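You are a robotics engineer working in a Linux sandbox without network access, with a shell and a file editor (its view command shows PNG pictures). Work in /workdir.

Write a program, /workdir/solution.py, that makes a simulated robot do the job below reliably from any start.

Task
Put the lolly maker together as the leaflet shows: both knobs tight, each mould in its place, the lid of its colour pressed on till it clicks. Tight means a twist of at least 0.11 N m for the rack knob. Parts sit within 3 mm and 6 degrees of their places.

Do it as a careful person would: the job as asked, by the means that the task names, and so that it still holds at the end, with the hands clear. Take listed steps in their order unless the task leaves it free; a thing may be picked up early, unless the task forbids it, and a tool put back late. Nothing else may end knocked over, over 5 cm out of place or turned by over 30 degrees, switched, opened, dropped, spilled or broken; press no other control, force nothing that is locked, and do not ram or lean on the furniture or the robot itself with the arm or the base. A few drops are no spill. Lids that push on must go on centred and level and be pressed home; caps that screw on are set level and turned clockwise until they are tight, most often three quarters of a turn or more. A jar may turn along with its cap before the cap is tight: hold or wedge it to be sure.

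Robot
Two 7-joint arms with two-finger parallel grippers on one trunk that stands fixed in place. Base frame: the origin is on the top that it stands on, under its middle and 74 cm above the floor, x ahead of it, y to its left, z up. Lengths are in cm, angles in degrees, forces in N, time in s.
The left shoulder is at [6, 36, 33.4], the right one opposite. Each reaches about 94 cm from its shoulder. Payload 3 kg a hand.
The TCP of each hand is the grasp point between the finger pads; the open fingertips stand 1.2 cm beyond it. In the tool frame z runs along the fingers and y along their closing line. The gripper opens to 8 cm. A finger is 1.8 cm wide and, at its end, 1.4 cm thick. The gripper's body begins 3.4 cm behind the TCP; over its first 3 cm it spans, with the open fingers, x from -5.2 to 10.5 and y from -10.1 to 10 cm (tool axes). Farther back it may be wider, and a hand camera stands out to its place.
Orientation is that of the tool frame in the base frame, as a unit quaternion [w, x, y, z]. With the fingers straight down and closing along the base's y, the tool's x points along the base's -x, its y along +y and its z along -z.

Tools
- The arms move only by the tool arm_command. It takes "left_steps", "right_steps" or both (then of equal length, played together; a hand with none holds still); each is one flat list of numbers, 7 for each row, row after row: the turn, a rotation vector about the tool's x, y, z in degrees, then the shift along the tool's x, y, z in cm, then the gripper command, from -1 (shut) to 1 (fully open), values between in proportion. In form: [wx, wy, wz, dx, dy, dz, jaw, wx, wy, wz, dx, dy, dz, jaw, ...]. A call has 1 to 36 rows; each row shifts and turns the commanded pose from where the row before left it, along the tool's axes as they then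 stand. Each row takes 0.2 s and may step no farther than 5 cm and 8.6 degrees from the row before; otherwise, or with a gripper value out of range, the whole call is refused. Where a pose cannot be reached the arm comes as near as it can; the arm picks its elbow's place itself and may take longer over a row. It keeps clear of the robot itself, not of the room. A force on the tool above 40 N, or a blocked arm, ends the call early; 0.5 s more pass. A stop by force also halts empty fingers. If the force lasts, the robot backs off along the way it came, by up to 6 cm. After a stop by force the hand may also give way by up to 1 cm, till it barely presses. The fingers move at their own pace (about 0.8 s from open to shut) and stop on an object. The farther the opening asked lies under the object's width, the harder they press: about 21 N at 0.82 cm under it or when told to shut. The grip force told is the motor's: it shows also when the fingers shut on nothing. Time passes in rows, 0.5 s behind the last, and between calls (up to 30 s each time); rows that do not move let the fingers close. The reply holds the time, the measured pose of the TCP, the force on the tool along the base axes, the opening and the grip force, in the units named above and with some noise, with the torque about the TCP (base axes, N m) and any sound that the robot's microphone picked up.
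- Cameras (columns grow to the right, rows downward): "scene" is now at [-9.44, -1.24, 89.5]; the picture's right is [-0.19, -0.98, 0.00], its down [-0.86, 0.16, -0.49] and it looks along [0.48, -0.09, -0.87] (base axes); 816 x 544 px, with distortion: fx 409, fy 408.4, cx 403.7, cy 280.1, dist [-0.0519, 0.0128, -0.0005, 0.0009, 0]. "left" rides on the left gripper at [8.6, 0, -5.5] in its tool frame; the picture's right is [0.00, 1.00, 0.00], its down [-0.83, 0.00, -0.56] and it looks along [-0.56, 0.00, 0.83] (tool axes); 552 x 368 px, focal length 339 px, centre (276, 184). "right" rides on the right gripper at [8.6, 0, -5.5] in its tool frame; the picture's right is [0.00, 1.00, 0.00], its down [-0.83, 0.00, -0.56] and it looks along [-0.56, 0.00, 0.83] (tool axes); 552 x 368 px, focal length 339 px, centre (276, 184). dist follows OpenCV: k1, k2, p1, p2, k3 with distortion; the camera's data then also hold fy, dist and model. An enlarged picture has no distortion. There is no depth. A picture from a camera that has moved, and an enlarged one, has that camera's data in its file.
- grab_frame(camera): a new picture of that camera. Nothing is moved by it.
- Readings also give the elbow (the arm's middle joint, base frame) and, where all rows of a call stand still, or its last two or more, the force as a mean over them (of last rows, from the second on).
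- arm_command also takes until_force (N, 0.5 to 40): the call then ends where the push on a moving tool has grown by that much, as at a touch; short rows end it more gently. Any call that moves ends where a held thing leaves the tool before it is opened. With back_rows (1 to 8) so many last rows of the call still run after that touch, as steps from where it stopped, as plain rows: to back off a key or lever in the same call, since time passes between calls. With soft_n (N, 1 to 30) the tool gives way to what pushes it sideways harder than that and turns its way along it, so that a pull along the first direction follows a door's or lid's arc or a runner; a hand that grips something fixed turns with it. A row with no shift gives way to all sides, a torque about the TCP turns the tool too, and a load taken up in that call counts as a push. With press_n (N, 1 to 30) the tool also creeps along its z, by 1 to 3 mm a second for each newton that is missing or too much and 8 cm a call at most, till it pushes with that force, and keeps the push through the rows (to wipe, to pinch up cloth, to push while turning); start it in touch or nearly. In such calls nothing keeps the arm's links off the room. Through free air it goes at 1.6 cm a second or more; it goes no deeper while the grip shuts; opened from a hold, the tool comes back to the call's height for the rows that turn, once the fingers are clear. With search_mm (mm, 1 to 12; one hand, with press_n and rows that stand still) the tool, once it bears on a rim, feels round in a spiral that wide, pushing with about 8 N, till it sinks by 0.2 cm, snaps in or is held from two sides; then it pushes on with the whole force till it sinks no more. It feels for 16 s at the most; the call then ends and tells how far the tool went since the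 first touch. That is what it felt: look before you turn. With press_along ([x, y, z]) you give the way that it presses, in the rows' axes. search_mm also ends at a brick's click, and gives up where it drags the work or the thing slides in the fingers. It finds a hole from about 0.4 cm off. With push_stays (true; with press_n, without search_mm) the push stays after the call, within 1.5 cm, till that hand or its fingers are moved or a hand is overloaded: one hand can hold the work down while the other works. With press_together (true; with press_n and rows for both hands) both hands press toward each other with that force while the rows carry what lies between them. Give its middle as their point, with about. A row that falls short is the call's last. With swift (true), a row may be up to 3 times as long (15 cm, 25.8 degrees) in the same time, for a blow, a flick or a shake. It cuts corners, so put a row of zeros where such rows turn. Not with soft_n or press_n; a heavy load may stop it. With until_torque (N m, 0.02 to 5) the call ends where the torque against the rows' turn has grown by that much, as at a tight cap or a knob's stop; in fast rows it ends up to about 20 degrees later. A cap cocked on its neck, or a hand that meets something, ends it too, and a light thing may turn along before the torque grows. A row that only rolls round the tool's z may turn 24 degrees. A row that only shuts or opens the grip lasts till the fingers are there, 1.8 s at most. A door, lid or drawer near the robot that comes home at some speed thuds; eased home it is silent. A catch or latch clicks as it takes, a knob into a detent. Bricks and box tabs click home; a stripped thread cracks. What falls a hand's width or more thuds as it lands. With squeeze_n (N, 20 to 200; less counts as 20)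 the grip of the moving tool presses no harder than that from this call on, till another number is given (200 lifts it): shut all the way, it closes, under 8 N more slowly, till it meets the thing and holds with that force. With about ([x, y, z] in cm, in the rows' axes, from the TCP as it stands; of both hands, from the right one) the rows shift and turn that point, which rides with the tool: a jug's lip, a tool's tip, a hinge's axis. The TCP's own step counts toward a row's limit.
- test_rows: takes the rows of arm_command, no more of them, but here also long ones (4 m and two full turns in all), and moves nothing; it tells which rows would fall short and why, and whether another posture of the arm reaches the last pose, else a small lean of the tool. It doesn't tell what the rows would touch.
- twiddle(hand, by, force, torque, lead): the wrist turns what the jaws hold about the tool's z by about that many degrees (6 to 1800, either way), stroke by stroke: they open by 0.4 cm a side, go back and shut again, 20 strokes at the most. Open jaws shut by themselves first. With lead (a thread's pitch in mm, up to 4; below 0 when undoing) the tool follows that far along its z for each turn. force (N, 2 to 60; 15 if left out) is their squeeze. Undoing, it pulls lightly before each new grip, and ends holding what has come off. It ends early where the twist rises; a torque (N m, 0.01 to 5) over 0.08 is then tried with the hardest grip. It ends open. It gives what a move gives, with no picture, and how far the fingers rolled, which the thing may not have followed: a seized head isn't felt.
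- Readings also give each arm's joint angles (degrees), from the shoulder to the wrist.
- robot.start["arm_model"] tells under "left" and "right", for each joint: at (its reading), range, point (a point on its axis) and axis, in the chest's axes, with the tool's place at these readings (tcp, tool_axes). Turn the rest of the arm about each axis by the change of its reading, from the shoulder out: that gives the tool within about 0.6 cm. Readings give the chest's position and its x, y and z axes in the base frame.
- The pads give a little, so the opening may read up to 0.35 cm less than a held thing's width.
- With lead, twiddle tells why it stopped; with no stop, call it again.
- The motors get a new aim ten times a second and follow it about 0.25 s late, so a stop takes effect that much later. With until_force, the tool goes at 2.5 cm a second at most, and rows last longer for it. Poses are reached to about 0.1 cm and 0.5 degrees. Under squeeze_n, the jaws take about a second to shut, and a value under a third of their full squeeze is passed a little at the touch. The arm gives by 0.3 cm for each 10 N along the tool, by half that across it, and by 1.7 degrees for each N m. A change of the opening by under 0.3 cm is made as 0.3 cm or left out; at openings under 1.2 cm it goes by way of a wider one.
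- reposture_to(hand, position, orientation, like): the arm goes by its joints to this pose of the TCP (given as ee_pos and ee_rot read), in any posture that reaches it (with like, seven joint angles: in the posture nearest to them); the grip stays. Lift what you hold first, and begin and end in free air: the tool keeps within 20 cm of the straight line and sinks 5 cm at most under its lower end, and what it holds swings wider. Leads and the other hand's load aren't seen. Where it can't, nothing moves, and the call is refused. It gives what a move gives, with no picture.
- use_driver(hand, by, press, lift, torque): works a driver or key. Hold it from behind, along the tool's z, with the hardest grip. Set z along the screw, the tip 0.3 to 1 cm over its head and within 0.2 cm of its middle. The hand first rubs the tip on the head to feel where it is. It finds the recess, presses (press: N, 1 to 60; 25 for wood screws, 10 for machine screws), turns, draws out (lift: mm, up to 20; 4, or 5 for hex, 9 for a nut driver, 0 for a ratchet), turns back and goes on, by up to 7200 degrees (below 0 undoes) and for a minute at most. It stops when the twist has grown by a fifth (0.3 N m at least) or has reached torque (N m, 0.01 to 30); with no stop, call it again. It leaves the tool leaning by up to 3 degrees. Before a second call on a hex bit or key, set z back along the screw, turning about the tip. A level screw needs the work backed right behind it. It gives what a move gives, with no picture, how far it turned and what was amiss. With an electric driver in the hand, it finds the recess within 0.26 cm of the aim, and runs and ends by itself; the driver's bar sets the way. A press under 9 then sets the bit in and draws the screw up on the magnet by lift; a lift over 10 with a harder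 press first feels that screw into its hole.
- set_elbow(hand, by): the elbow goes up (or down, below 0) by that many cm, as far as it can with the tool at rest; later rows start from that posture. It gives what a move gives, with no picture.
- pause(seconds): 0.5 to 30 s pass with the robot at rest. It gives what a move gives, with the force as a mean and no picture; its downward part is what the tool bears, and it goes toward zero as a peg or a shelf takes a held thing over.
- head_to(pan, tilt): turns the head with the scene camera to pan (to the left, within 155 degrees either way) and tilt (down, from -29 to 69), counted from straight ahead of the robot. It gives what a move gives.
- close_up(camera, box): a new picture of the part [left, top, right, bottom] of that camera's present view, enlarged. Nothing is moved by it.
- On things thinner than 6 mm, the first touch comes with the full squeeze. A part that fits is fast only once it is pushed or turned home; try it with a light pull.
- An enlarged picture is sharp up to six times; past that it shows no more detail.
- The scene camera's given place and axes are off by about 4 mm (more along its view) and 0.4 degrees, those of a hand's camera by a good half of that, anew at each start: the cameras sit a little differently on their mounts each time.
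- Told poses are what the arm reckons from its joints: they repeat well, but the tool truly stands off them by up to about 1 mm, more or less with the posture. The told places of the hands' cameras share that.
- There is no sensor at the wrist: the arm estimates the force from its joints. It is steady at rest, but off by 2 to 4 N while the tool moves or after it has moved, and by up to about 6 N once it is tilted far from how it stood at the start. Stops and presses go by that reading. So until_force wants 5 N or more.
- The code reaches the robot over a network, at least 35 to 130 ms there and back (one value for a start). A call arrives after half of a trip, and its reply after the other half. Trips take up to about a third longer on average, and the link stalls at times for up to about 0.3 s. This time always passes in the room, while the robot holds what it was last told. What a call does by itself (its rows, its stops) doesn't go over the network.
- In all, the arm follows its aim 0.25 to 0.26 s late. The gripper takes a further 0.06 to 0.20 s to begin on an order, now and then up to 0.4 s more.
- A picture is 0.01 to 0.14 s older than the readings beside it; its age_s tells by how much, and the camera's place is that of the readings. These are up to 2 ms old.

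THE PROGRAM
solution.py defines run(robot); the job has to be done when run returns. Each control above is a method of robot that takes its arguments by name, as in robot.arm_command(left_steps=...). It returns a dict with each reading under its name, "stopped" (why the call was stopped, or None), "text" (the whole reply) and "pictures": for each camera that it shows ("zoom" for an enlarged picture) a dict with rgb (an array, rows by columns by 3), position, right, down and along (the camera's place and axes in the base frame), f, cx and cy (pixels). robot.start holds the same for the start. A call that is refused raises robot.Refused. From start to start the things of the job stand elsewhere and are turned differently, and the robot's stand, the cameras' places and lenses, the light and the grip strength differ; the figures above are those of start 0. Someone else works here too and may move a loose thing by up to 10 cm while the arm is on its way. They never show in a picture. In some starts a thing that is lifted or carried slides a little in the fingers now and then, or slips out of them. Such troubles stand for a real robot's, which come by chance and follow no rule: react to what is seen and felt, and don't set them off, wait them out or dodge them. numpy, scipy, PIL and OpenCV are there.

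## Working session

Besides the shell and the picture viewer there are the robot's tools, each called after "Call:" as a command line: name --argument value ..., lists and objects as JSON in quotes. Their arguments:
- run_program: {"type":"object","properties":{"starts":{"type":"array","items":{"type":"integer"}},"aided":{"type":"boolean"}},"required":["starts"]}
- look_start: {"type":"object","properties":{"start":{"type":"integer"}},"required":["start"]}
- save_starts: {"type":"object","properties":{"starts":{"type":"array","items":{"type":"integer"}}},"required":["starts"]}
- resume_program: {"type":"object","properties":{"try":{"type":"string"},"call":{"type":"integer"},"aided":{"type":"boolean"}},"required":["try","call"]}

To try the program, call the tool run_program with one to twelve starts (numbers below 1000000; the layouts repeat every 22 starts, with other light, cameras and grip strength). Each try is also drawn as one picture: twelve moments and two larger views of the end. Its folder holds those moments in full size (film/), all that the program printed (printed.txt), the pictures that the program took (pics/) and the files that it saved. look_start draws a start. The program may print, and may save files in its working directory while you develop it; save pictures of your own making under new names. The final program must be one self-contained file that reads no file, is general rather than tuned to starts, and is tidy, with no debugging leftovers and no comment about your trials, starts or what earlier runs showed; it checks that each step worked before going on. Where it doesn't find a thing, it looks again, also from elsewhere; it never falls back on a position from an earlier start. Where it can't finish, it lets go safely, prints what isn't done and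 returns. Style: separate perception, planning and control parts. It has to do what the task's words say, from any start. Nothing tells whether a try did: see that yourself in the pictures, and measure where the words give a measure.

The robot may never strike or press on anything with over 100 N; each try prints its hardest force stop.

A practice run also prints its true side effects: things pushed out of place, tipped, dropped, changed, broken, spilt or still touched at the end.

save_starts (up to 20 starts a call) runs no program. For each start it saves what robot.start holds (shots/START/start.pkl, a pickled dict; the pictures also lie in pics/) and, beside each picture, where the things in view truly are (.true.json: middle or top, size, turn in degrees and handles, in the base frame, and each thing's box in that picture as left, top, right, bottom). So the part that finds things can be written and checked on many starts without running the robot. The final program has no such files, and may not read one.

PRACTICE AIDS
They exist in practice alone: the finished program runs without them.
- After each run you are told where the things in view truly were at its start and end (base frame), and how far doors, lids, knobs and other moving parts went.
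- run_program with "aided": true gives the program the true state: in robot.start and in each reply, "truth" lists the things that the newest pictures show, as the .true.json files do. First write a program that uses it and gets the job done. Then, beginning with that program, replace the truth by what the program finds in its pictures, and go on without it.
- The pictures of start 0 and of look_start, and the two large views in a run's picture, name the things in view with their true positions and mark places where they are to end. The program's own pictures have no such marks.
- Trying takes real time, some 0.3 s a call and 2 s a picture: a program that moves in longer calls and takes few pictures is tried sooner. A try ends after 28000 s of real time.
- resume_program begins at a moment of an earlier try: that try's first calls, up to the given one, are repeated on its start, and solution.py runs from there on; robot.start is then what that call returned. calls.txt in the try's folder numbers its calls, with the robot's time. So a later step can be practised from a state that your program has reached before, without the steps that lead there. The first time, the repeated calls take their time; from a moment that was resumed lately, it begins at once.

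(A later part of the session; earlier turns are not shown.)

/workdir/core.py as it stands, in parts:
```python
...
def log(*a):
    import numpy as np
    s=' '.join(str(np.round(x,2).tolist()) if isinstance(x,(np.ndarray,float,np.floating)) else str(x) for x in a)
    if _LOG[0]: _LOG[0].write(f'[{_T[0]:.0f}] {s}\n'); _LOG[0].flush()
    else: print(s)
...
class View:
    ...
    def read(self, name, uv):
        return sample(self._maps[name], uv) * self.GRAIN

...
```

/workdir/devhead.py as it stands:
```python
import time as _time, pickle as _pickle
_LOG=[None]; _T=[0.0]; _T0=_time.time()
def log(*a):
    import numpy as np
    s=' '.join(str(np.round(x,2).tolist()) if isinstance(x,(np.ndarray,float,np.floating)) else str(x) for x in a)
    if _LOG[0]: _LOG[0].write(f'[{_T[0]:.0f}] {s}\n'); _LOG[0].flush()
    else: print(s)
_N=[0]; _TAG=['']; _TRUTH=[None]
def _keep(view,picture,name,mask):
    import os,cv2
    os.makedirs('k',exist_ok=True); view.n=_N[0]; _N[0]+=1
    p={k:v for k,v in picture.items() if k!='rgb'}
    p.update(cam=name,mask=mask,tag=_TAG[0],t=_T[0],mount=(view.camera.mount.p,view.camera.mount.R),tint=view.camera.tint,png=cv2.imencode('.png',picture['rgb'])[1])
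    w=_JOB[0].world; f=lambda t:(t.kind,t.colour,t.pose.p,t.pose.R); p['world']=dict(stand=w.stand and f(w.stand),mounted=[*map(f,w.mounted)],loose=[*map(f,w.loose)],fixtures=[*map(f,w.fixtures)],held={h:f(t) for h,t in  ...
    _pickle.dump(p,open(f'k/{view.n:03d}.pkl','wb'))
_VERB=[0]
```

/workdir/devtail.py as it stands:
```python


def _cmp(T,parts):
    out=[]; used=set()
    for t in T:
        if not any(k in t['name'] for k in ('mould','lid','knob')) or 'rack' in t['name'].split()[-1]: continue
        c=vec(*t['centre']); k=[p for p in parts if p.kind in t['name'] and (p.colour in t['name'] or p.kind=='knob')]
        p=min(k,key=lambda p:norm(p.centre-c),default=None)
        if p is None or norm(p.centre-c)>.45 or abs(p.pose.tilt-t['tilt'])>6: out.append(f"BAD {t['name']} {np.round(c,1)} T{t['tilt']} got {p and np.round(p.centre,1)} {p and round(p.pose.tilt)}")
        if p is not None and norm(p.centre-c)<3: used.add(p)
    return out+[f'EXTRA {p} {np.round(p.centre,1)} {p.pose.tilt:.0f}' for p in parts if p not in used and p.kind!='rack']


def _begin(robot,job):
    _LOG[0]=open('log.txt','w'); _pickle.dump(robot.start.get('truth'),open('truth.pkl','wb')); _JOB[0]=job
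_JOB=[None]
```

View /workdir/a.png

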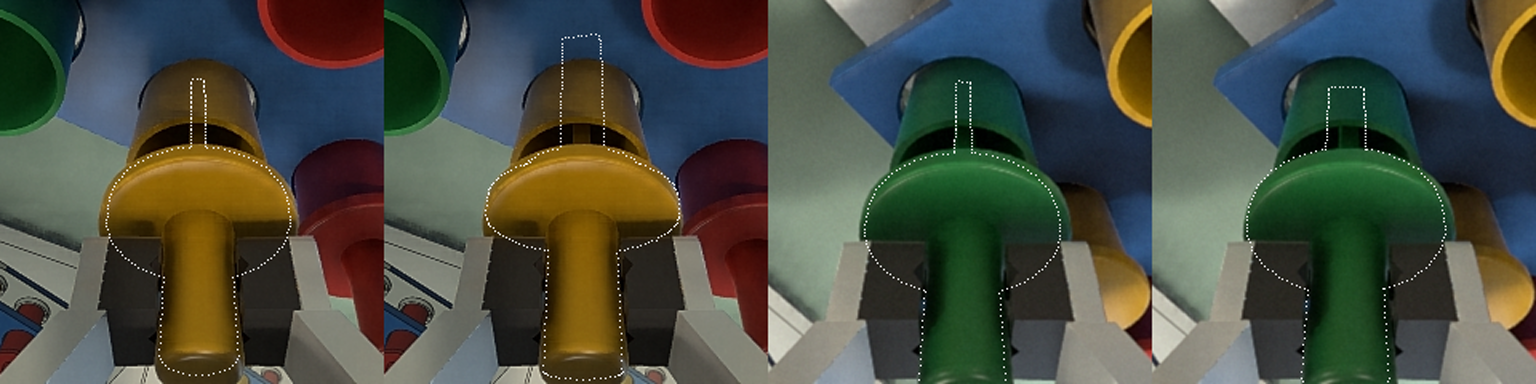

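```bash
cd /workdir; cat > t53.py <<'E'
import re,glob,numpy as np,collections
rows=[]
for f in sorted(glob.glob('runs/04[0239]*/log.txt')+glob.glob('runs/03[56]*/log.txt')):
    L=open(f).read().splitlines()
    for i,l in enumerate(L):
        m=re.search(r'\[(\d+)\] +closed (\w+) gap ([\d.]+) for 1.45',l)
        if not m: continue
        H=[];click=0;pre=[x for x in L[max(0,i-8):i] if ' pick ' in x or ' pass ' in x]
        for x in L[i+1:i+45]:
            h=re.search(r'held (\[[^\]]*\]) (\[[^\]]*\]) sup ([\d.]+) ([\d.]+) gap ([\d.]+)',x)
            if h: H.append((eval(h[1]),float(h[3]),float(h[5])))
            if 'snap' in x: click=1
            if 'seated' in x or 'TROUBLE' in x or 'set down' in x: break
        rows.append((f.split('/')[1],int(m[1]),float(m[3]),pre[-1].split()[1] if pre else 'reseat',H,click))
print(collections.Counter((r[3],r[2]) for r in rows).most_common())
for r in rows:
    d=np.cumsum([h[0] for h in r[4]],0) if r[4] else np.zeros((1,3))
    if r[3]!='reseat' and (r[2]<1.43 or np.abs(d).max()>0.3 or not r[5]): print(r[0],r[1],r[2],r[3],'click',r[5],[(round(x[0],2),round(x[2],2),h[1],h[2]) for x,h in zip(d.tolist(),r[4])])
E
python t53.py | cut -c1-230
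```

```text
[(('pass', 1.48), 35), (('pick', 1.48), 32), (('pick', 1.4), 20), (('pass', 1.47), 17), (('pass', 1.49), 14), (('pick', 1.49), 13), (('pick', 1.47), 13), (('pick', 1.43), 8), (('pick', 1.46), 6), (('pick', 1.5), 5), (('pass', 1.46
035_start130 1239 1.4 pick click 1 [(-0.18, 0.08, 0.96, 1.4), (-0.23, 0.17, 0.96, 1.43), (-0.09, 0.06, 0.95, 1.48)]
035_start130 1279 1.38 pick click 1 [(-0.09, -0.08, 0.84, 1.38), (-0.13, -0.04, 0.86, 1.38), (-0.09, -0.01, 1.0, 1.48)]
035_start133 1219 1.4 pick click 1 [(-0.25, 0.1, 0.97, 1.4), (-0.32, 0.22, 0.99, 1.4), (-0.17, 0.3, 1.0, 1.48)]
035_start134 1127 1.39 pick click 1 [(-0.14, 0.24, 0.97, 1.43), (-0.25, 0.3, 0.97, 1.43), (-0.06, 0.21, 1.0, 1.46)]
035_start145 1090 1.4 pick click 0 [(-0.17, 0.1, 0.92, 1.4), (-0.36, 0.42, 0.95, 1.4), (-0.2, 0.33, 0.93, 1.49)]
040_start200 1441 1.39 pick click 1 [(-0.08, 0.17, 0.98, 1.45), (-0.09, 0.2, 0.99, 1.45), (0.02, 0.12, 1.0, 1.47)]
040_start203 1243 1.4 pick click 1 [(-0.05, 0.03, 1.0, 1.44), (-0.1, 0.06, 1.0, 1.44), (-0.02, 0.0, 1.0, 1.48)]
040_start210 979 1.48 pick click 1 [(0.08, -0.26, 0.95, 1.48), (0.09, -0.31, 1.0, 1.48), (0.06, -0.21, 0.91, 1.48)]
040_start210 1179 1.32 pick click 1 [(-0.33, 0.3, 0.98, 1.4), (-0.47, 0.45, 1.0, 1.4), (-0.27, 0.52, 0.93, 1.48)]
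040_start217 990 1.4 pick click 1 [(-0.33, 0.41, 0.99, 1.4), (-0.46, 0.6, 0.96, 1.4), (-0.29, 0.6, 0.42, 1.48)]
042_start220 1026 1.4 pick click 0 [(-0.13, -0.11, 0.99, 1.4), (-0.19, 0.11, 0.99, 1.4), (-0.08, 0.05, 1.0, 1.48)]
042_start226 994 1.4 pick click 1 [(-0.12, 0.02, 0.89, 1.4), (-0.27, 0.28, 0.95, 1.4), (-0.09, 0.14, 0.96, 1.48)]
042_start226 1076 1.4 pick click 0 [(-0.25, 0.21, 0.95, 1.4), (-0.37, 0.44, 0.99, 1.4), (-0.19, 0.39, 0.94, 1.47)]
042_start231 1403 1.4 pick click 1 [(-0.0, -0.07, 0.97, 1.46), (0.04, -0.1, 1.0, 1.46), (0.01, -0.08, 1.0, 1.46)]
042_start234 1264 1.48 pick click 1 [(-0.0, -0.18, 0.95, 1.48), (-0.02, -0.33, 0.99, 1.48), (-0.08, -0.27, 1.0, 1.48)]
042_start234 1461 1.42 pick click 1 [(-0.16, 0.06, 0.99, 1.42), (-0.2, 0.06, 0.99, 1.42), (-0.07, 0.05, 1.0, 1.47)]
043_start221 1040 1.4 pick click 1 [(-0.26, 0.26, 1.0, 1.4), (-0.29, 0.3, 0.99, 1.44), (-0.14, 0.21, 1.0, 1.48)]
043_start221 1082 1.48 pick click 1 [(-0.01, -0.16, 0.72, 1.48), (0.07, -0.3, 0.72, 1.48), (0.07, -0.27, 1.0, 1.48)]
043_start221 1201 1.4 pick click 1 [(0.03, -0.04, 0.97, 1.48), (0.01, -0.14, 1.0, 1.48), (0.02, -0.12, 1.0, 1.48)]
043_start228 1080 1.4 pick click 1 [(-0.22, 0.16, 0.92, 1.4), (-0.45, 0.3, 0.99, 1.4), (-0.26, 0.19, 1.0, 1.49)]
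043_start228 1123 1.4 pick click 0 [(-0.29, 0.19, 0.91, 1.4), (-0.56, 0.51, 1.0, 1.4), (-0.46, 0.44, 0.67, 1.49)]
043_start233 970 1.4 pick click 1 [(-0.13, 0.05, 0.94, 1.4), (-0.32, 0.32, 0.98, 1.4), (-0.07, 0.12, 0.96, 1.48)]
043_start233 1353 1.4 pass click 1 [(-0.09, -0.09, 1.0, 1.48), (-0.08, -0.02, 0.92, 1.48)]
043_start235 1093 1.42 pick click 1 [(0.01, -0.16, 1.0, 1.48), (0.13, -0.23, 1.0, 1.48), (0.12, -0.17, 1.0, 1.48)]
043_start235 1177 1.4 pick click 0 [(-0.23, 0.19, 0.88, 1.4), (-0.6, 0.64, 0.99, 1.4), (-0.45, 0.55, 0.59, 1.48)]
043_start235 1377 1.48 pick click 1 [(0.0, -0.15, 0.9, 1.48), (0.02, -0.27, 1.0, 1.48), (0.0, -0.31, 1.0, 1.48)]
043_start237 1026 1.41 pick click 1 [(-0.14, 0.13, 0.98, 1.44), (-0.19, 0.06, 0.99, 1.44), (-0.13, -0.03, 1.0, 1.48)]
049_start222 1185 1.43 pick click 1 [(-0.28, 0.35, 0.97, 1.43), (-0.48, 0.55, 0.92, 1.43), (-0.25, 0.41, 0.86, 1.49)]
049_start232 1063 1.4 pick click 0 [(-0.41, 0.4, 0.96, 1.4), (-0.53, 0.55, 0.99, 1.4), (-0.41, 0.44, 0.59, 1.48)]
049_start232 1247 1.4 pick click 1 [(-0.06, -0.13, 0.95, 1.48), (-0.1, -0.1, 0.98, 1.48), (-0.05, -0.17, 1.0, 1.48)]
049_start236 1138 1.38 pick click 0 [(-0.13, 0.16, 0.89, 1.38), (-0.44, 0.62, 1.0, 1.37), (-0.3, 0.73, 0.45, 1.48)]
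049_start236 1286 1.4 pick click 1 [(-0.15, 0.21, 0.96, 1.43), (-0.18, 0.21, 0.97, 1.43), (-0.03, 0.06, 1.0, 1.47)]
049_start238 1137 1.36 pick click 0 [(-0.32, 0.5, 0.99, 1.36), (-0.55, 0.79, 0.92, 1.36), (0.39, 0.41, 0.71, 1.47)]
049_start238 1290 1.33 pass click 1 [(-0.19, 0.26, 0.83, 1.36), (-0.11, 0.24, 0.96, 1.47)]
049_start238 1478 1.47 pass click 0 []
049_start239 1039 1.4 pick click 0 [(-0.3, 0.15, 0.96, 1.4), (-0.41, 0.33, 1.0, 1.4), (-0.26, 0.39, 1.0, 1.47)]
049_start240 708 1.49 pick click 0 [(0.02, -0.07, 0.99, 1.49)]
049_start240 1462 1.43 pick click 1 [(-0.14, 0.17, 0.93, 1.43), (-0.19, 0.45, 1.0, 1.43), (-0.06, 0.34, 1.0, 1.46)]
049_start240 1650 1.4 pick click 1 [(0.02, -0.17, 0.98, 1.49), (0.0, -0.17, 1.0, 1.49), (-0.02, -0.12, 1.0, 1.49)]
```

```bash
cd /workdir && ls && cat build.py && wc -l src/* solution.py
```

```text
_a.py
_e.py
_m.py
_t.py
_u.py
_v.py
a.png
a1.py
a2.py
build.py
colstat.py
core.py
d0.py
d1.py
d10.py
d11.py
d12.py
d13.py
d2.py
d3.py
d4.py
d5.py
d6.py
d7.py
d8.py
d9.py
devhead.py
devtail.py
e1.py
e2.py
ed.py
elib.py
kdata.pkl
kdata.py
kn.sh
lay
lg.sh
lib0.py
m1.py
m2.py
margins.py
meas.py
mk
mk11.txt
mk13.txt
mk15.txt
mk16.out
mk2.out
mock.py
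mont.py
mt.py
o1.txt
o2.txt
off.py
pics
runs
shape.py
shots
sol_d8.py
solution.py
src
src_ctx10
src_ctx11
src_ctx12
src_ctx13
src_ctx14
src_ctx5
start0
t1.py
t10.py
t11.py
t12.py
t13.py
t14.py
t15.py
t16.py
t17.py
t18.py
t19.py
t2.py
t20.py
t21.py
t22.py
t23.py
t24.py
t25.py
t26.py
t27.py
t28.py
t29.py
t3.py
t30.py
t31.py
t32.py
t4.py
t40.py
t41.py
t42.py
t43.py
t44.py
t45.py
t46.py
t5.py
t50.py
t51.py
t52.py
t53.py
t6.py
t7.py
t8.py
t9.py
v
#!/usr/bin/env python3
# build.py [dev-suffix-file | final]
import sys,glob,re
src=''.join(open(f).read() for f in sorted(glob.glob('/workdir/src/*.py')))
if len(sys.argv)>1 and sys.argv[1]=='final':
    src=''.join(l for l in src.splitlines(True) if '#DEV' not in l)
    open('/workdir/solution.py','w').write(src)
else:
    src=open('/workdir/devhead.py').read()+src
    src+=open('/workdir/devtail.py').read(); open('/workdir/core.py','w').write(src)
    if len(sys.argv)>1: open('/workdir/solution.py','w').write(src+open(sys.argv[1]).read())
   221 src/00_base.py
    76 src/05_things.py
   336 src/10_views.py
   494 src/12_search.py
    41 src/15_world.py
   262 src/20_kin.py
   360 src/25_grips.py
   124 src/30_control.py
    64 src/32_motion.py
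    41 src/35_eyes.py
   293 src/40_scout.py
   380 src/45_handler.py
   193 src/50_job.py
  2918 solution.py
  5803 total
```

```bash
cd /workdir && cat src/45_handler.py
```

```text
# ======================================================================
# The job: handling the things
# ======================================================================

# For each kind: how far over its seat it first meets anything, may be let go, and may be seen to sit afterwards.
ENTRY = {"rack": STUD_TOP - POST_TOP, "knob": STUD_TOP - RACK_TOP, "mould": RACK_TOP - PLATE_TOP, "lid": 0.7}
SLACK = {"rack": 0.35, "knob": 0.85, "mould": 0.25, "lid": 0.45}
HIGHEST = {"rack": 0.6, "knob": 1.5, "mould": 0.45, "lid": 0.9}
NUDGES = [(0, 0, 0), *circle(0.17, 0, 6)[[0, 3, 1, 4, 2, 5]]]
SWING, NOTCH, MOST_STROKES = 140, 18, 13    # the wrist swings so far either way to turn a knob, notch by notch
TRIAL_LIFT = 3.4    # lifted by this much, a lid's stick is still in its mould and the mould still in the rack


class Handler:
    """Picks things up, passes them on, puts them in their places, screws and presses."""

    def __init__(self, scout, planner):
        self.scout, self.planner = scout, planner
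        self.eyes, self.motion, self.arms, self.world = scout.eyes, scout.motion, scout.arms, scout.world
        self.exits = {}    # for each hand that is down among the things, the shift that takes it out again
        self.grips, self.openings = {}, {}

    def hover(self, reach):
        """Travels to where the straight way to a pose begins, and comes to rest there."""
        self.motion.go(reach.hand, reach.q)
        self.openings[reach.hand] = reach.gap
        if reach.hand in self.world.held:
            self.arms.rest(reach.hand)
        else:
            self.arms.set_gap(reach.hand, reach.gap)

    def advance(self, hand, goal, way, force=7.0):
        """Goes straight in to the goal, or until it is stopped twice at one place; returns how far it stopped short."""
        arms, step, short = self.arms, 0.5, np.inf
        self.exits.setdefault(hand, (way, arms.pose(hand).p @ way))
        while True:
            stopped = self.motion.move(hand, goal, step, until_force=force)
            if not stopped:
                arms.settle(hand, goal, 0.08, 0.5)
            step, before, short = 0.25, short, norm(goal.p - arms.pose(hand).p)
            log("  advance", hand, "short", goal.p - arms.pose(hand).p, "force", arms.force(hand))  #DEV
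            if not stopped or short < 0.35 or short > before - 0.3:
                return short

    def enter(self, hand, goal, way):
        """Brings an empty hand to the goal."""
        self.exits[hand] = way, self.arms.pose(hand).p @ way
        self.motion.move(hand, goal.shifted(way * min(5.0, (self.arms.pose(hand).p - goal.p) @ way)), 1.5)
        if self.advance(hand, goal, way) > 0.4:
            raise Trouble(f"the {hand} hand is stopped on its way in")

    def withdraw(self, hand):
        if hand in self.exits:
            way, level = self.exits.pop(hand)
            pose = self.arms.pose(hand)
            rise = max(level - pose.p @ way, 0.1)
            rows = self.arms.rows_to(hand, pose.shifted(min(rise, 2.0) * way), 0.5)
            rows += self.arms.rows_to(hand, pose.shifted(rise * way), 1.3, pose.shifted(min(rise, 2.0) * way))
            self.arms.play(hand, rows)
            self.motion.check_grip(hand)

    def let_go(self, hand, gap):
        self.world.held.pop(hand, None)
        self.arms.set_gap(hand, gap)
        self.withdraw(hand)

    def clear(self, hand):
        """Takes a hand out from among the things; an empty one opens first."""
        self.motion.check_grip(hand)
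        if hand in self.exits and hand not in self.world.held:
            self.arms.set_gap(hand, self.openings[hand])
        self.withdraw(hand)

    def close_on(self, hand, width, thing):
        """Shuts the fingers on a thing; a part of the stand that turns out not to be there is forgotten."""
        self.arms.set_gap(hand, 0)
        gap = self.arms.gap(hand)
        log("  closed", hand, "gap", gap, "for", width, "force", self.arms.force(hand))  #DEV
        if gap < width / 2 and thing in self.world.mounted:
            self.world.mounted.remove(thing)
        if not max(width - 0.55, EMPTY) < gap < width + 0.7:
            self.clear(hand)
            raise Trouble(f"the {hand} hand has missed the {thing}")

    def take(self, thing, reach):
        """Closes on a thing where the reach has it, and notes it as held."""
        hand, grip = reach.hand, reach.grip
        self.enter(hand, reach.tool, reach.way)
        self.close_on(hand, grip.width, thing)
        self.grips[hand] = grip
        self.world.held[hand] = replace(thing, pose=grip.holds, views=())

    def pick(self, thing, reach, seat, shunned):
        """Lifts a loose thing and returns the hand that holds it."""
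        for tries_left in (2, 1, 0):
            log("pick", thing, thing.centre, "tilt", thing.pose.tilt, reach.hand, reach.grip.use, reach.grip.lean, reach.grip.width, reach.gap, "cost", reach.cost, reach.q)  #DEV
            self.motion.park(other_hand(reach.hand))
            self.hover(reach)
            site, before = thing.pose.local(reach.tool.p), thing
            thing = self.scout.confirm(before, reach.hand, len(shunned) < 2)
            if thing.kind == "rack":
                turned = norm(rotvec(before.pose.R.T @ thing.pose.R)) > 1.5
            else:    # the others are round
                site, turned = site * Z, angle_between(thing.pose.axis, before.pose.axis) > 4
            shift = thing.pose(site) - before.pose(site)
            if not tries_left or (norm(shift) < 0.35 and not turned):
                break
            reach = self.planner.pick(thing, seat, shunned)
            if not reach:
                raise Trouble(f"there is no grip on the {thing}")
        self.take(thing, replace(reach, tool=reach.tool.shifted(shift)))
        self.world.loose.remove(thing)
        self.withdraw(reach.hand)
        _TAG[0] = "held"  #DEV
        self.scout.check_held(reach.hand, [self.eyes.look(reach.hand)])
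        return reach.hand

    def pass_over(self, giver):
        """Passes a thing to the other hand; False if there is no way to."""
        world, arms, taker = self.world, self.arms, other_hand(giver)
        q = self.planner.meeting(giver)
        if q is None:
            return False
        self.motion.park(taker)
        self.motion.go(giver, q)
        arms.rest(giver)
        _TAG[0] = "pass"  #DEV
        self.scout.check_held(giver, [self.eyes.look(giver)])
        for tries_left in (1, 0):
            reach = self.planner.take_over(giver, arms.joints(giver))
            if not reach:
                return False
            log("pass", arms.pose(giver).p, arms.joints(giver), reach.tool.p, reach.q, reach.cost)  #DEV
            self.hover(reach)
            self.motion.check_grip(giver)
            before = world.in_hand(giver, arms.pose(giver))
            self.scout.check_held(giver, [self.eyes.look(giver), self.eyes.look(taker, before.centre, 18)])
            thing = world.in_hand(giver, arms.pose(giver))
            if not tries_left or angle_between(thing.pose.axis, before.pose.axis) < 6:
                break
        rot = swing(reach.tool.axis, -thing.pose.axis) @ reach.tool.R
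        self.grips[giver] = replace(self.grips[giver], use=MOVE)    # should the other hand miss it, it is put down
        self.take(thing, replace(reach, tool=Pose(thing.pose(reach.grip.tool.p), rot), way=thing.pose.axis))
        tool = arms.pose(giver)
        self.exits[giver] = -tool.axis, 7 - tool.p @ tool.axis
        self.let_go(giver, arms.gap(giver) + 2.4)
        self.withdraw(taker)
        return True

    def set_down(self, hand):
        """Puts a held thing on a free part of the table and returns it as it was let go."""
        arms = self.arms
        reach = self.planner.set_down(hand, self.world.held[hand], self.grips[hand].width)
        if not reach:
            raise Trouble(f"there is no room to put the {self.world.held[hand]} down")
        log("set down", hand, reach.tool.p)  #DEV
        self.motion.park(other_hand(hand))
        self.hover(reach)
        self.advance(hand, reach.tool, Z, force=5.0)
        thing = self.world.in_hand(hand, arms.pose(hand))
        self.let_go(hand, reach.gap)
        return thing

    def aim(self, hand, seat):
        """Looks, and returns the tool pose that puts the held thing in its seat, turned as it is now."""
        world = self.world
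        _TAG[0] = "aim"  #DEV
        view = self.eyes.look(hand)
        self.motion.check_grip(hand)
        self.scout.check_stand(view)
        self.scout.check_held(hand, [view])
        thing, target = world.in_hand(hand, self.arms.pose(hand)), world.stand.pose @ seat
        if thing.kind == "rack":
            target = target @ flat_pose(0, 0, 0, 180 * (thing.pose.R[:, 0] @ target.R[:, 0] < 0))
        else:
            target = Pose(target.p, swing(thing.pose.axis, Z) @ thing.pose.R)
        return tool_for(world.held[hand], target)

    def sight_stand(self, thing, reach, seat):
        """Looks at the stand from where the hand will bring a thing that is going to block its view."""
        placing = self.planner.place(reach.hand, thing.at(reach.grip.holds), seat, reach.grip.width, thing)
        if placing:
            self.motion.park(other_hand(reach.hand))
            self.hover(placing)
            _TAG[0] = "sight"  #DEV
            self.scout.check_stand(self.eyes.look(reach.hand))

    def place(self, hand, seat):
        """Puts the held thing in its seat and lets go; False if it cannot go there with this grip."""
        world = self.world
        for _ in range(3):
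            reach = self.planner.place(hand, world.held[hand], seat, self.grips[hand].width)
            if not reach:
                return False
            log("place", hand, reach.tool.p, "tilt", 180 - reach.tool.tilt, reach.gap, "cost", reach.cost, reach.q)  #DEV
            self.motion.park(other_hand(hand))
            self.hover(reach)
            goal = self.aim(hand, seat)
            if norm(goal.p - reach.tool.p) < 0.8 and norm(rotvec(goal.R.T @ reach.tool.R)) < 6:
                break
        self.put_in(hand, seat, goal, reach.gap)
        return True

    def put_in(self, hand, seat, goal, gap):
        """Lowers the held thing into its seat, presses it on if it is a lid, lets go and checks it."""
        thing, clicks = replace(self.world.held[hand], pose=seat), self.arms.clicks
        self.lower(hand, seat, goal)
        if thing.kind == "lid" and not thing.fast:
            self.press(hand, clicks)
        self.let_go(hand, gap)
        thing.fast |= thing.kind in ("rack", "mould") or (thing.kind == "lid" and self.arms.clicks > clicks)
        height = self.scout.check_seated(thing, hand)
        if height > HIGHEST[thing.kind] or (thing.kind == "knob" and height < KNOB_LOWEST):
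            raise Trouble(f"the {thing} does not sit at the right height")
        self.world.mounted.append(thing)

    def lower(self, hand, seat, goal):
        """Lowers the held thing into its seat, with a fresh look just over it and small shifts if it sticks.

        A thing that may have caught is never lifted out again, for the stand would come with it.
        """
        arms, kind = self.arms, self.world.held[hand].kind
        over = (ENTRY[kind] + 0.7) * Z
        self.exits.setdefault(hand, (Z, arms.pose(hand).p[2]))
        arms.move(hand, Pose((*goal.p[:2], arms.pose(hand).p[2]), goal.R), 1.0)
        if self.advance(hand, goal.shifted(over), Z) > 0.5:
            raise Trouble(f"the {kind} meets something over its place")
        goal, start = self.aim(hand, seat), over
        for nudge in NUDGES[:3 if kind == "knob" else None]:
            arms.settle(hand, goal.shifted(start + nudge))
            height = self.sink(hand, goal.shifted(nudge), SLACK[kind])
            if kind == "knob" and height > SLACK[kind]:
                height -= self.coax(hand)
            if height < SLACK[kind]:
                return
            start = (height + 0.35) * Z
        if kind != "knob" and height > ENTRY[kind] - 0.3:
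            raise Trouble(f"the {kind} does not go into its place")

    def sink(self, hand, goal, slack):
        """Goes down to the goal, or until the held thing is stopped twice at one height; returns that height."""
        arms, heights = self.arms, [np.inf]
        while len(heights) < 5:
            pose = arms.pose(hand)
            near = Pose((*goal.p[:2], min(goal.p[2] + slack + 0.55, pose.p[2] - 0.05)), goal.R)
            rows = arms.rows_to(hand, near, 0.35) + arms.rows_to(hand, goal.shifted(-0.1 * Z), 0.12, near)
            arms.play(hand, rows, until_force=5.5)
            self.motion.check_grip(hand)
            heights.append(arms.pose(hand).p[2] - goal.p[2])
            log("  sunk", arms.pose(hand).p - goal.p, "force", arms.force(hand))  #DEV
            if heights[-1] < slack or heights[-1] > heights[-2] - 0.15:
                break
        return heights[-1]

    def coax(self, hand):
        """Presses a knob that bears on its stud's tip, and if that fails feels round; returns how far it sank."""
        start = self.arms.pose(hand).p
        for options in ({}, {"search_mm": 3}):
            self.arms.press(hand, 8, **options)
            sunk = (start - self.arms.pose(hand).p)[2]
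            log("  coaxed", options, self.arms.pose(hand).p - start, "force", self.arms.force(hand))  #DEV
            if sunk > 0.3:
                break
        return sunk

    def press(self, hand, clicks):
        """Presses down, ever harder until there has been a click."""
        arms = self.arms
        for force in (12, 20, 30):
            arms.press(hand, force)
            log("  press", force, arms.pose(hand).p, arms.force(hand))  #DEV
            if arms.clicks > clicks:
                break

    def reseat(self, lid):
        """Lifts a lid that has not clicked a little way: either its mould comes along, or it is pressed on afresh."""
        world, arms = self.world, self.arms
        at, seat = lid.pose((0, 0, 2.2)), lid.pose
        reach = cheapest(self.planner.at_stand(hand, at, range(0, 360, 15), 3.4) for hand in HANDS)
        if not reach:
            raise Trouble(f"there is no way to the {lid}")
        hand = reach.hand
        self.motion.park(other_hand(hand))
        self.straddle(reach, at)
        self.close_on(hand, 1.45, lid)
        world.mounted.remove(lid)
        world.held[hand] = lid.at(arms.pose(hand).inverse() @ world.stand.pose @ seat)
        self.grips[hand] = Grip(PLACE, world.held[hand].pose.inverse(), 1.45, reach.gap, 0.0)
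        arms.move(hand, arms.pose(hand).shifted(TRIAL_LIFT * Z), 0.5)
        goal = self.aim(hand, seat)
        world.held[hand].fast = self.scout.is_lifted(world.seated("mould", seat.shifted(-MOULD_HEIGHT * Z)), hand)
        self.put_in(hand, seat, goal, reach.gap)
        if not world.seated("lid", seat).fast:
            raise Trouble(f"the {lid} does not click")

    def straddle(self, reach, at):
        """Brings a hand's open fingers down on either side of a point of the stand."""
        self.hover(reach)
        _TAG[0] = "grasp"  #DEV
        self.scout.check_stand(self.eyes.look(reach.hand))
        self.enter(reach.hand, Pose(self.world.stand.pose(at), reach.tool.R), Z)

    def screw(self, knob):
        """Screws a knob down until it is tight, while the other hand keeps the stand from turning.

        That hand has the far lug between its fingers but does not squeeze it, for it would creep up out of the pads.
        """
        world, arms = self.world, self.arms
        at = knob.pose((0, 0, FINGERTIP + 0.65))    # the turning fingers have to stay well over the rack
        far = vec(-knob.pose.p[0], 0, POST_TOP + 0.55)
        hold = self.planner.to_hold(far, at)
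        if not hold:
            raise Trouble("the stand cannot be held")
        holder, hand = hold.hand, other_hand(hold.hand)
        self.motion.park(hand)
        self.straddle(hold, far)
        arms.set_gap(holder, KNOB_WIDTH + 0.25)
        reach = self.planner.to_knob(hand, at, arms.joints(holder))
        if not reach:
            self.motion.barred[holder].append(hold.q)
            raise Trouble("there is no way to the knob")
        log("screw", hand, reach.q, hold.q)  #DEV
        self.straddle(reach, at)
        log("  caged", arms.gap(holder), world.stand.pose.local(arms.pose(holder).p) - far)  #DEV
        if norm(world.stand.pose(far) - arms.pose(holder).p) > 0.7:
            raise Trouble(f"the stand's lug is not between the {holder} fingers")
        tight = self.wind_down(hand, knob)
        self.let_go(hand, reach.gap if arms.gap(hand) > EMPTY else 0)
        height = self.scout.check_seated(knob, hand)
        knob.fast = bool(tight) and abs(height) < 0.35
        self.let_go(holder, hold.gap)
        if tight is False and height < -0.1:
            print("A knob lies on the rack and turns freely, so it is upside down.")
            world.mounted.remove(knob)
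            world.loose.append(turned_over(world.on_stand(knob.at(knob.pose.shifted(-KNOB_CHAMFER * Z)))))
        elif not knob.fast:
            raise Trouble("the knob is not down and tight")

    def wind_down(self, hand, knob):
        """Turns the gripped knob: True once it is tight, False if it goes on turning freely, None if the grip is lost.

        The wrist feels twist too coarsely to tell when it is tight. But when the knob's corners prise
        the shut fingers apart, the twist is well over what is asked for. The stroke ends there,
        since a knob that goes on slipping walks out of the pads; a fresh grip confirms it.
        """
        arms, middle, prised = self.arms, self.arms.pose(hand).p, 0
        for _ in range(MOST_STROKES):
            arms.set_gap(hand, KNOB_WIDTH + 1.3)
            arms.roll(hand, -KNOB_FACET * max((arms.rolled(hand) + (0 if prised else SWING)) // KNOB_FACET, 0))
            tool = arms.pose(hand)
            arms.settle(hand, Pose(middle, swing(tool.axis, -Z) @ tool.R), 0.08, 0.6)
            self.grip_flats(hand, knob)
            least = arms.gap(hand)
            for _ in np.arange(arms.rolled(hand), SWING, NOTCH):
                if arms.roll(hand, NOTCH) or arms.gap(hand) < KNOB_FLATS - 0.2:
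                    return None
                log("    rolled", arms.gap(hand), arms.pose(hand).p - middle, arms.force(hand), arms.force(other_hand(hand)), arms.reply[hand + "_torque"][2], arms.joints(hand).round())  #DEV
                least = min(least, arms.gap(hand))
                if arms.gap(hand) > least + 0.09:
                    prised += 1
                    break
            else:
                prised = 0
            if prised == 2:
                return True
        return False

    def grip_flats(self, hand, knob):
        """Shuts the fingers on two flats of a knob; the opening tells how far they are off, but not which way."""
        arms, off = self.arms, 0.0
        self.close_on(hand, KNOB_WIDTH, knob)
        for other_way in (False, True) * 2:
            if arms.gap(hand) < KNOB_FLATS + 0.05:
                break
            off = -2 * off if other_way else KNOB_FACET / 2 - np.degrees(np.arccos(min(arms.gap(hand) / KNOB_WIDTH, 1)))
            arms.set_gap(hand, KNOB_WIDTH + 1.0)
            arms.roll(hand, off)
            self.close_on(hand, KNOB_WIDTH, knob)
```

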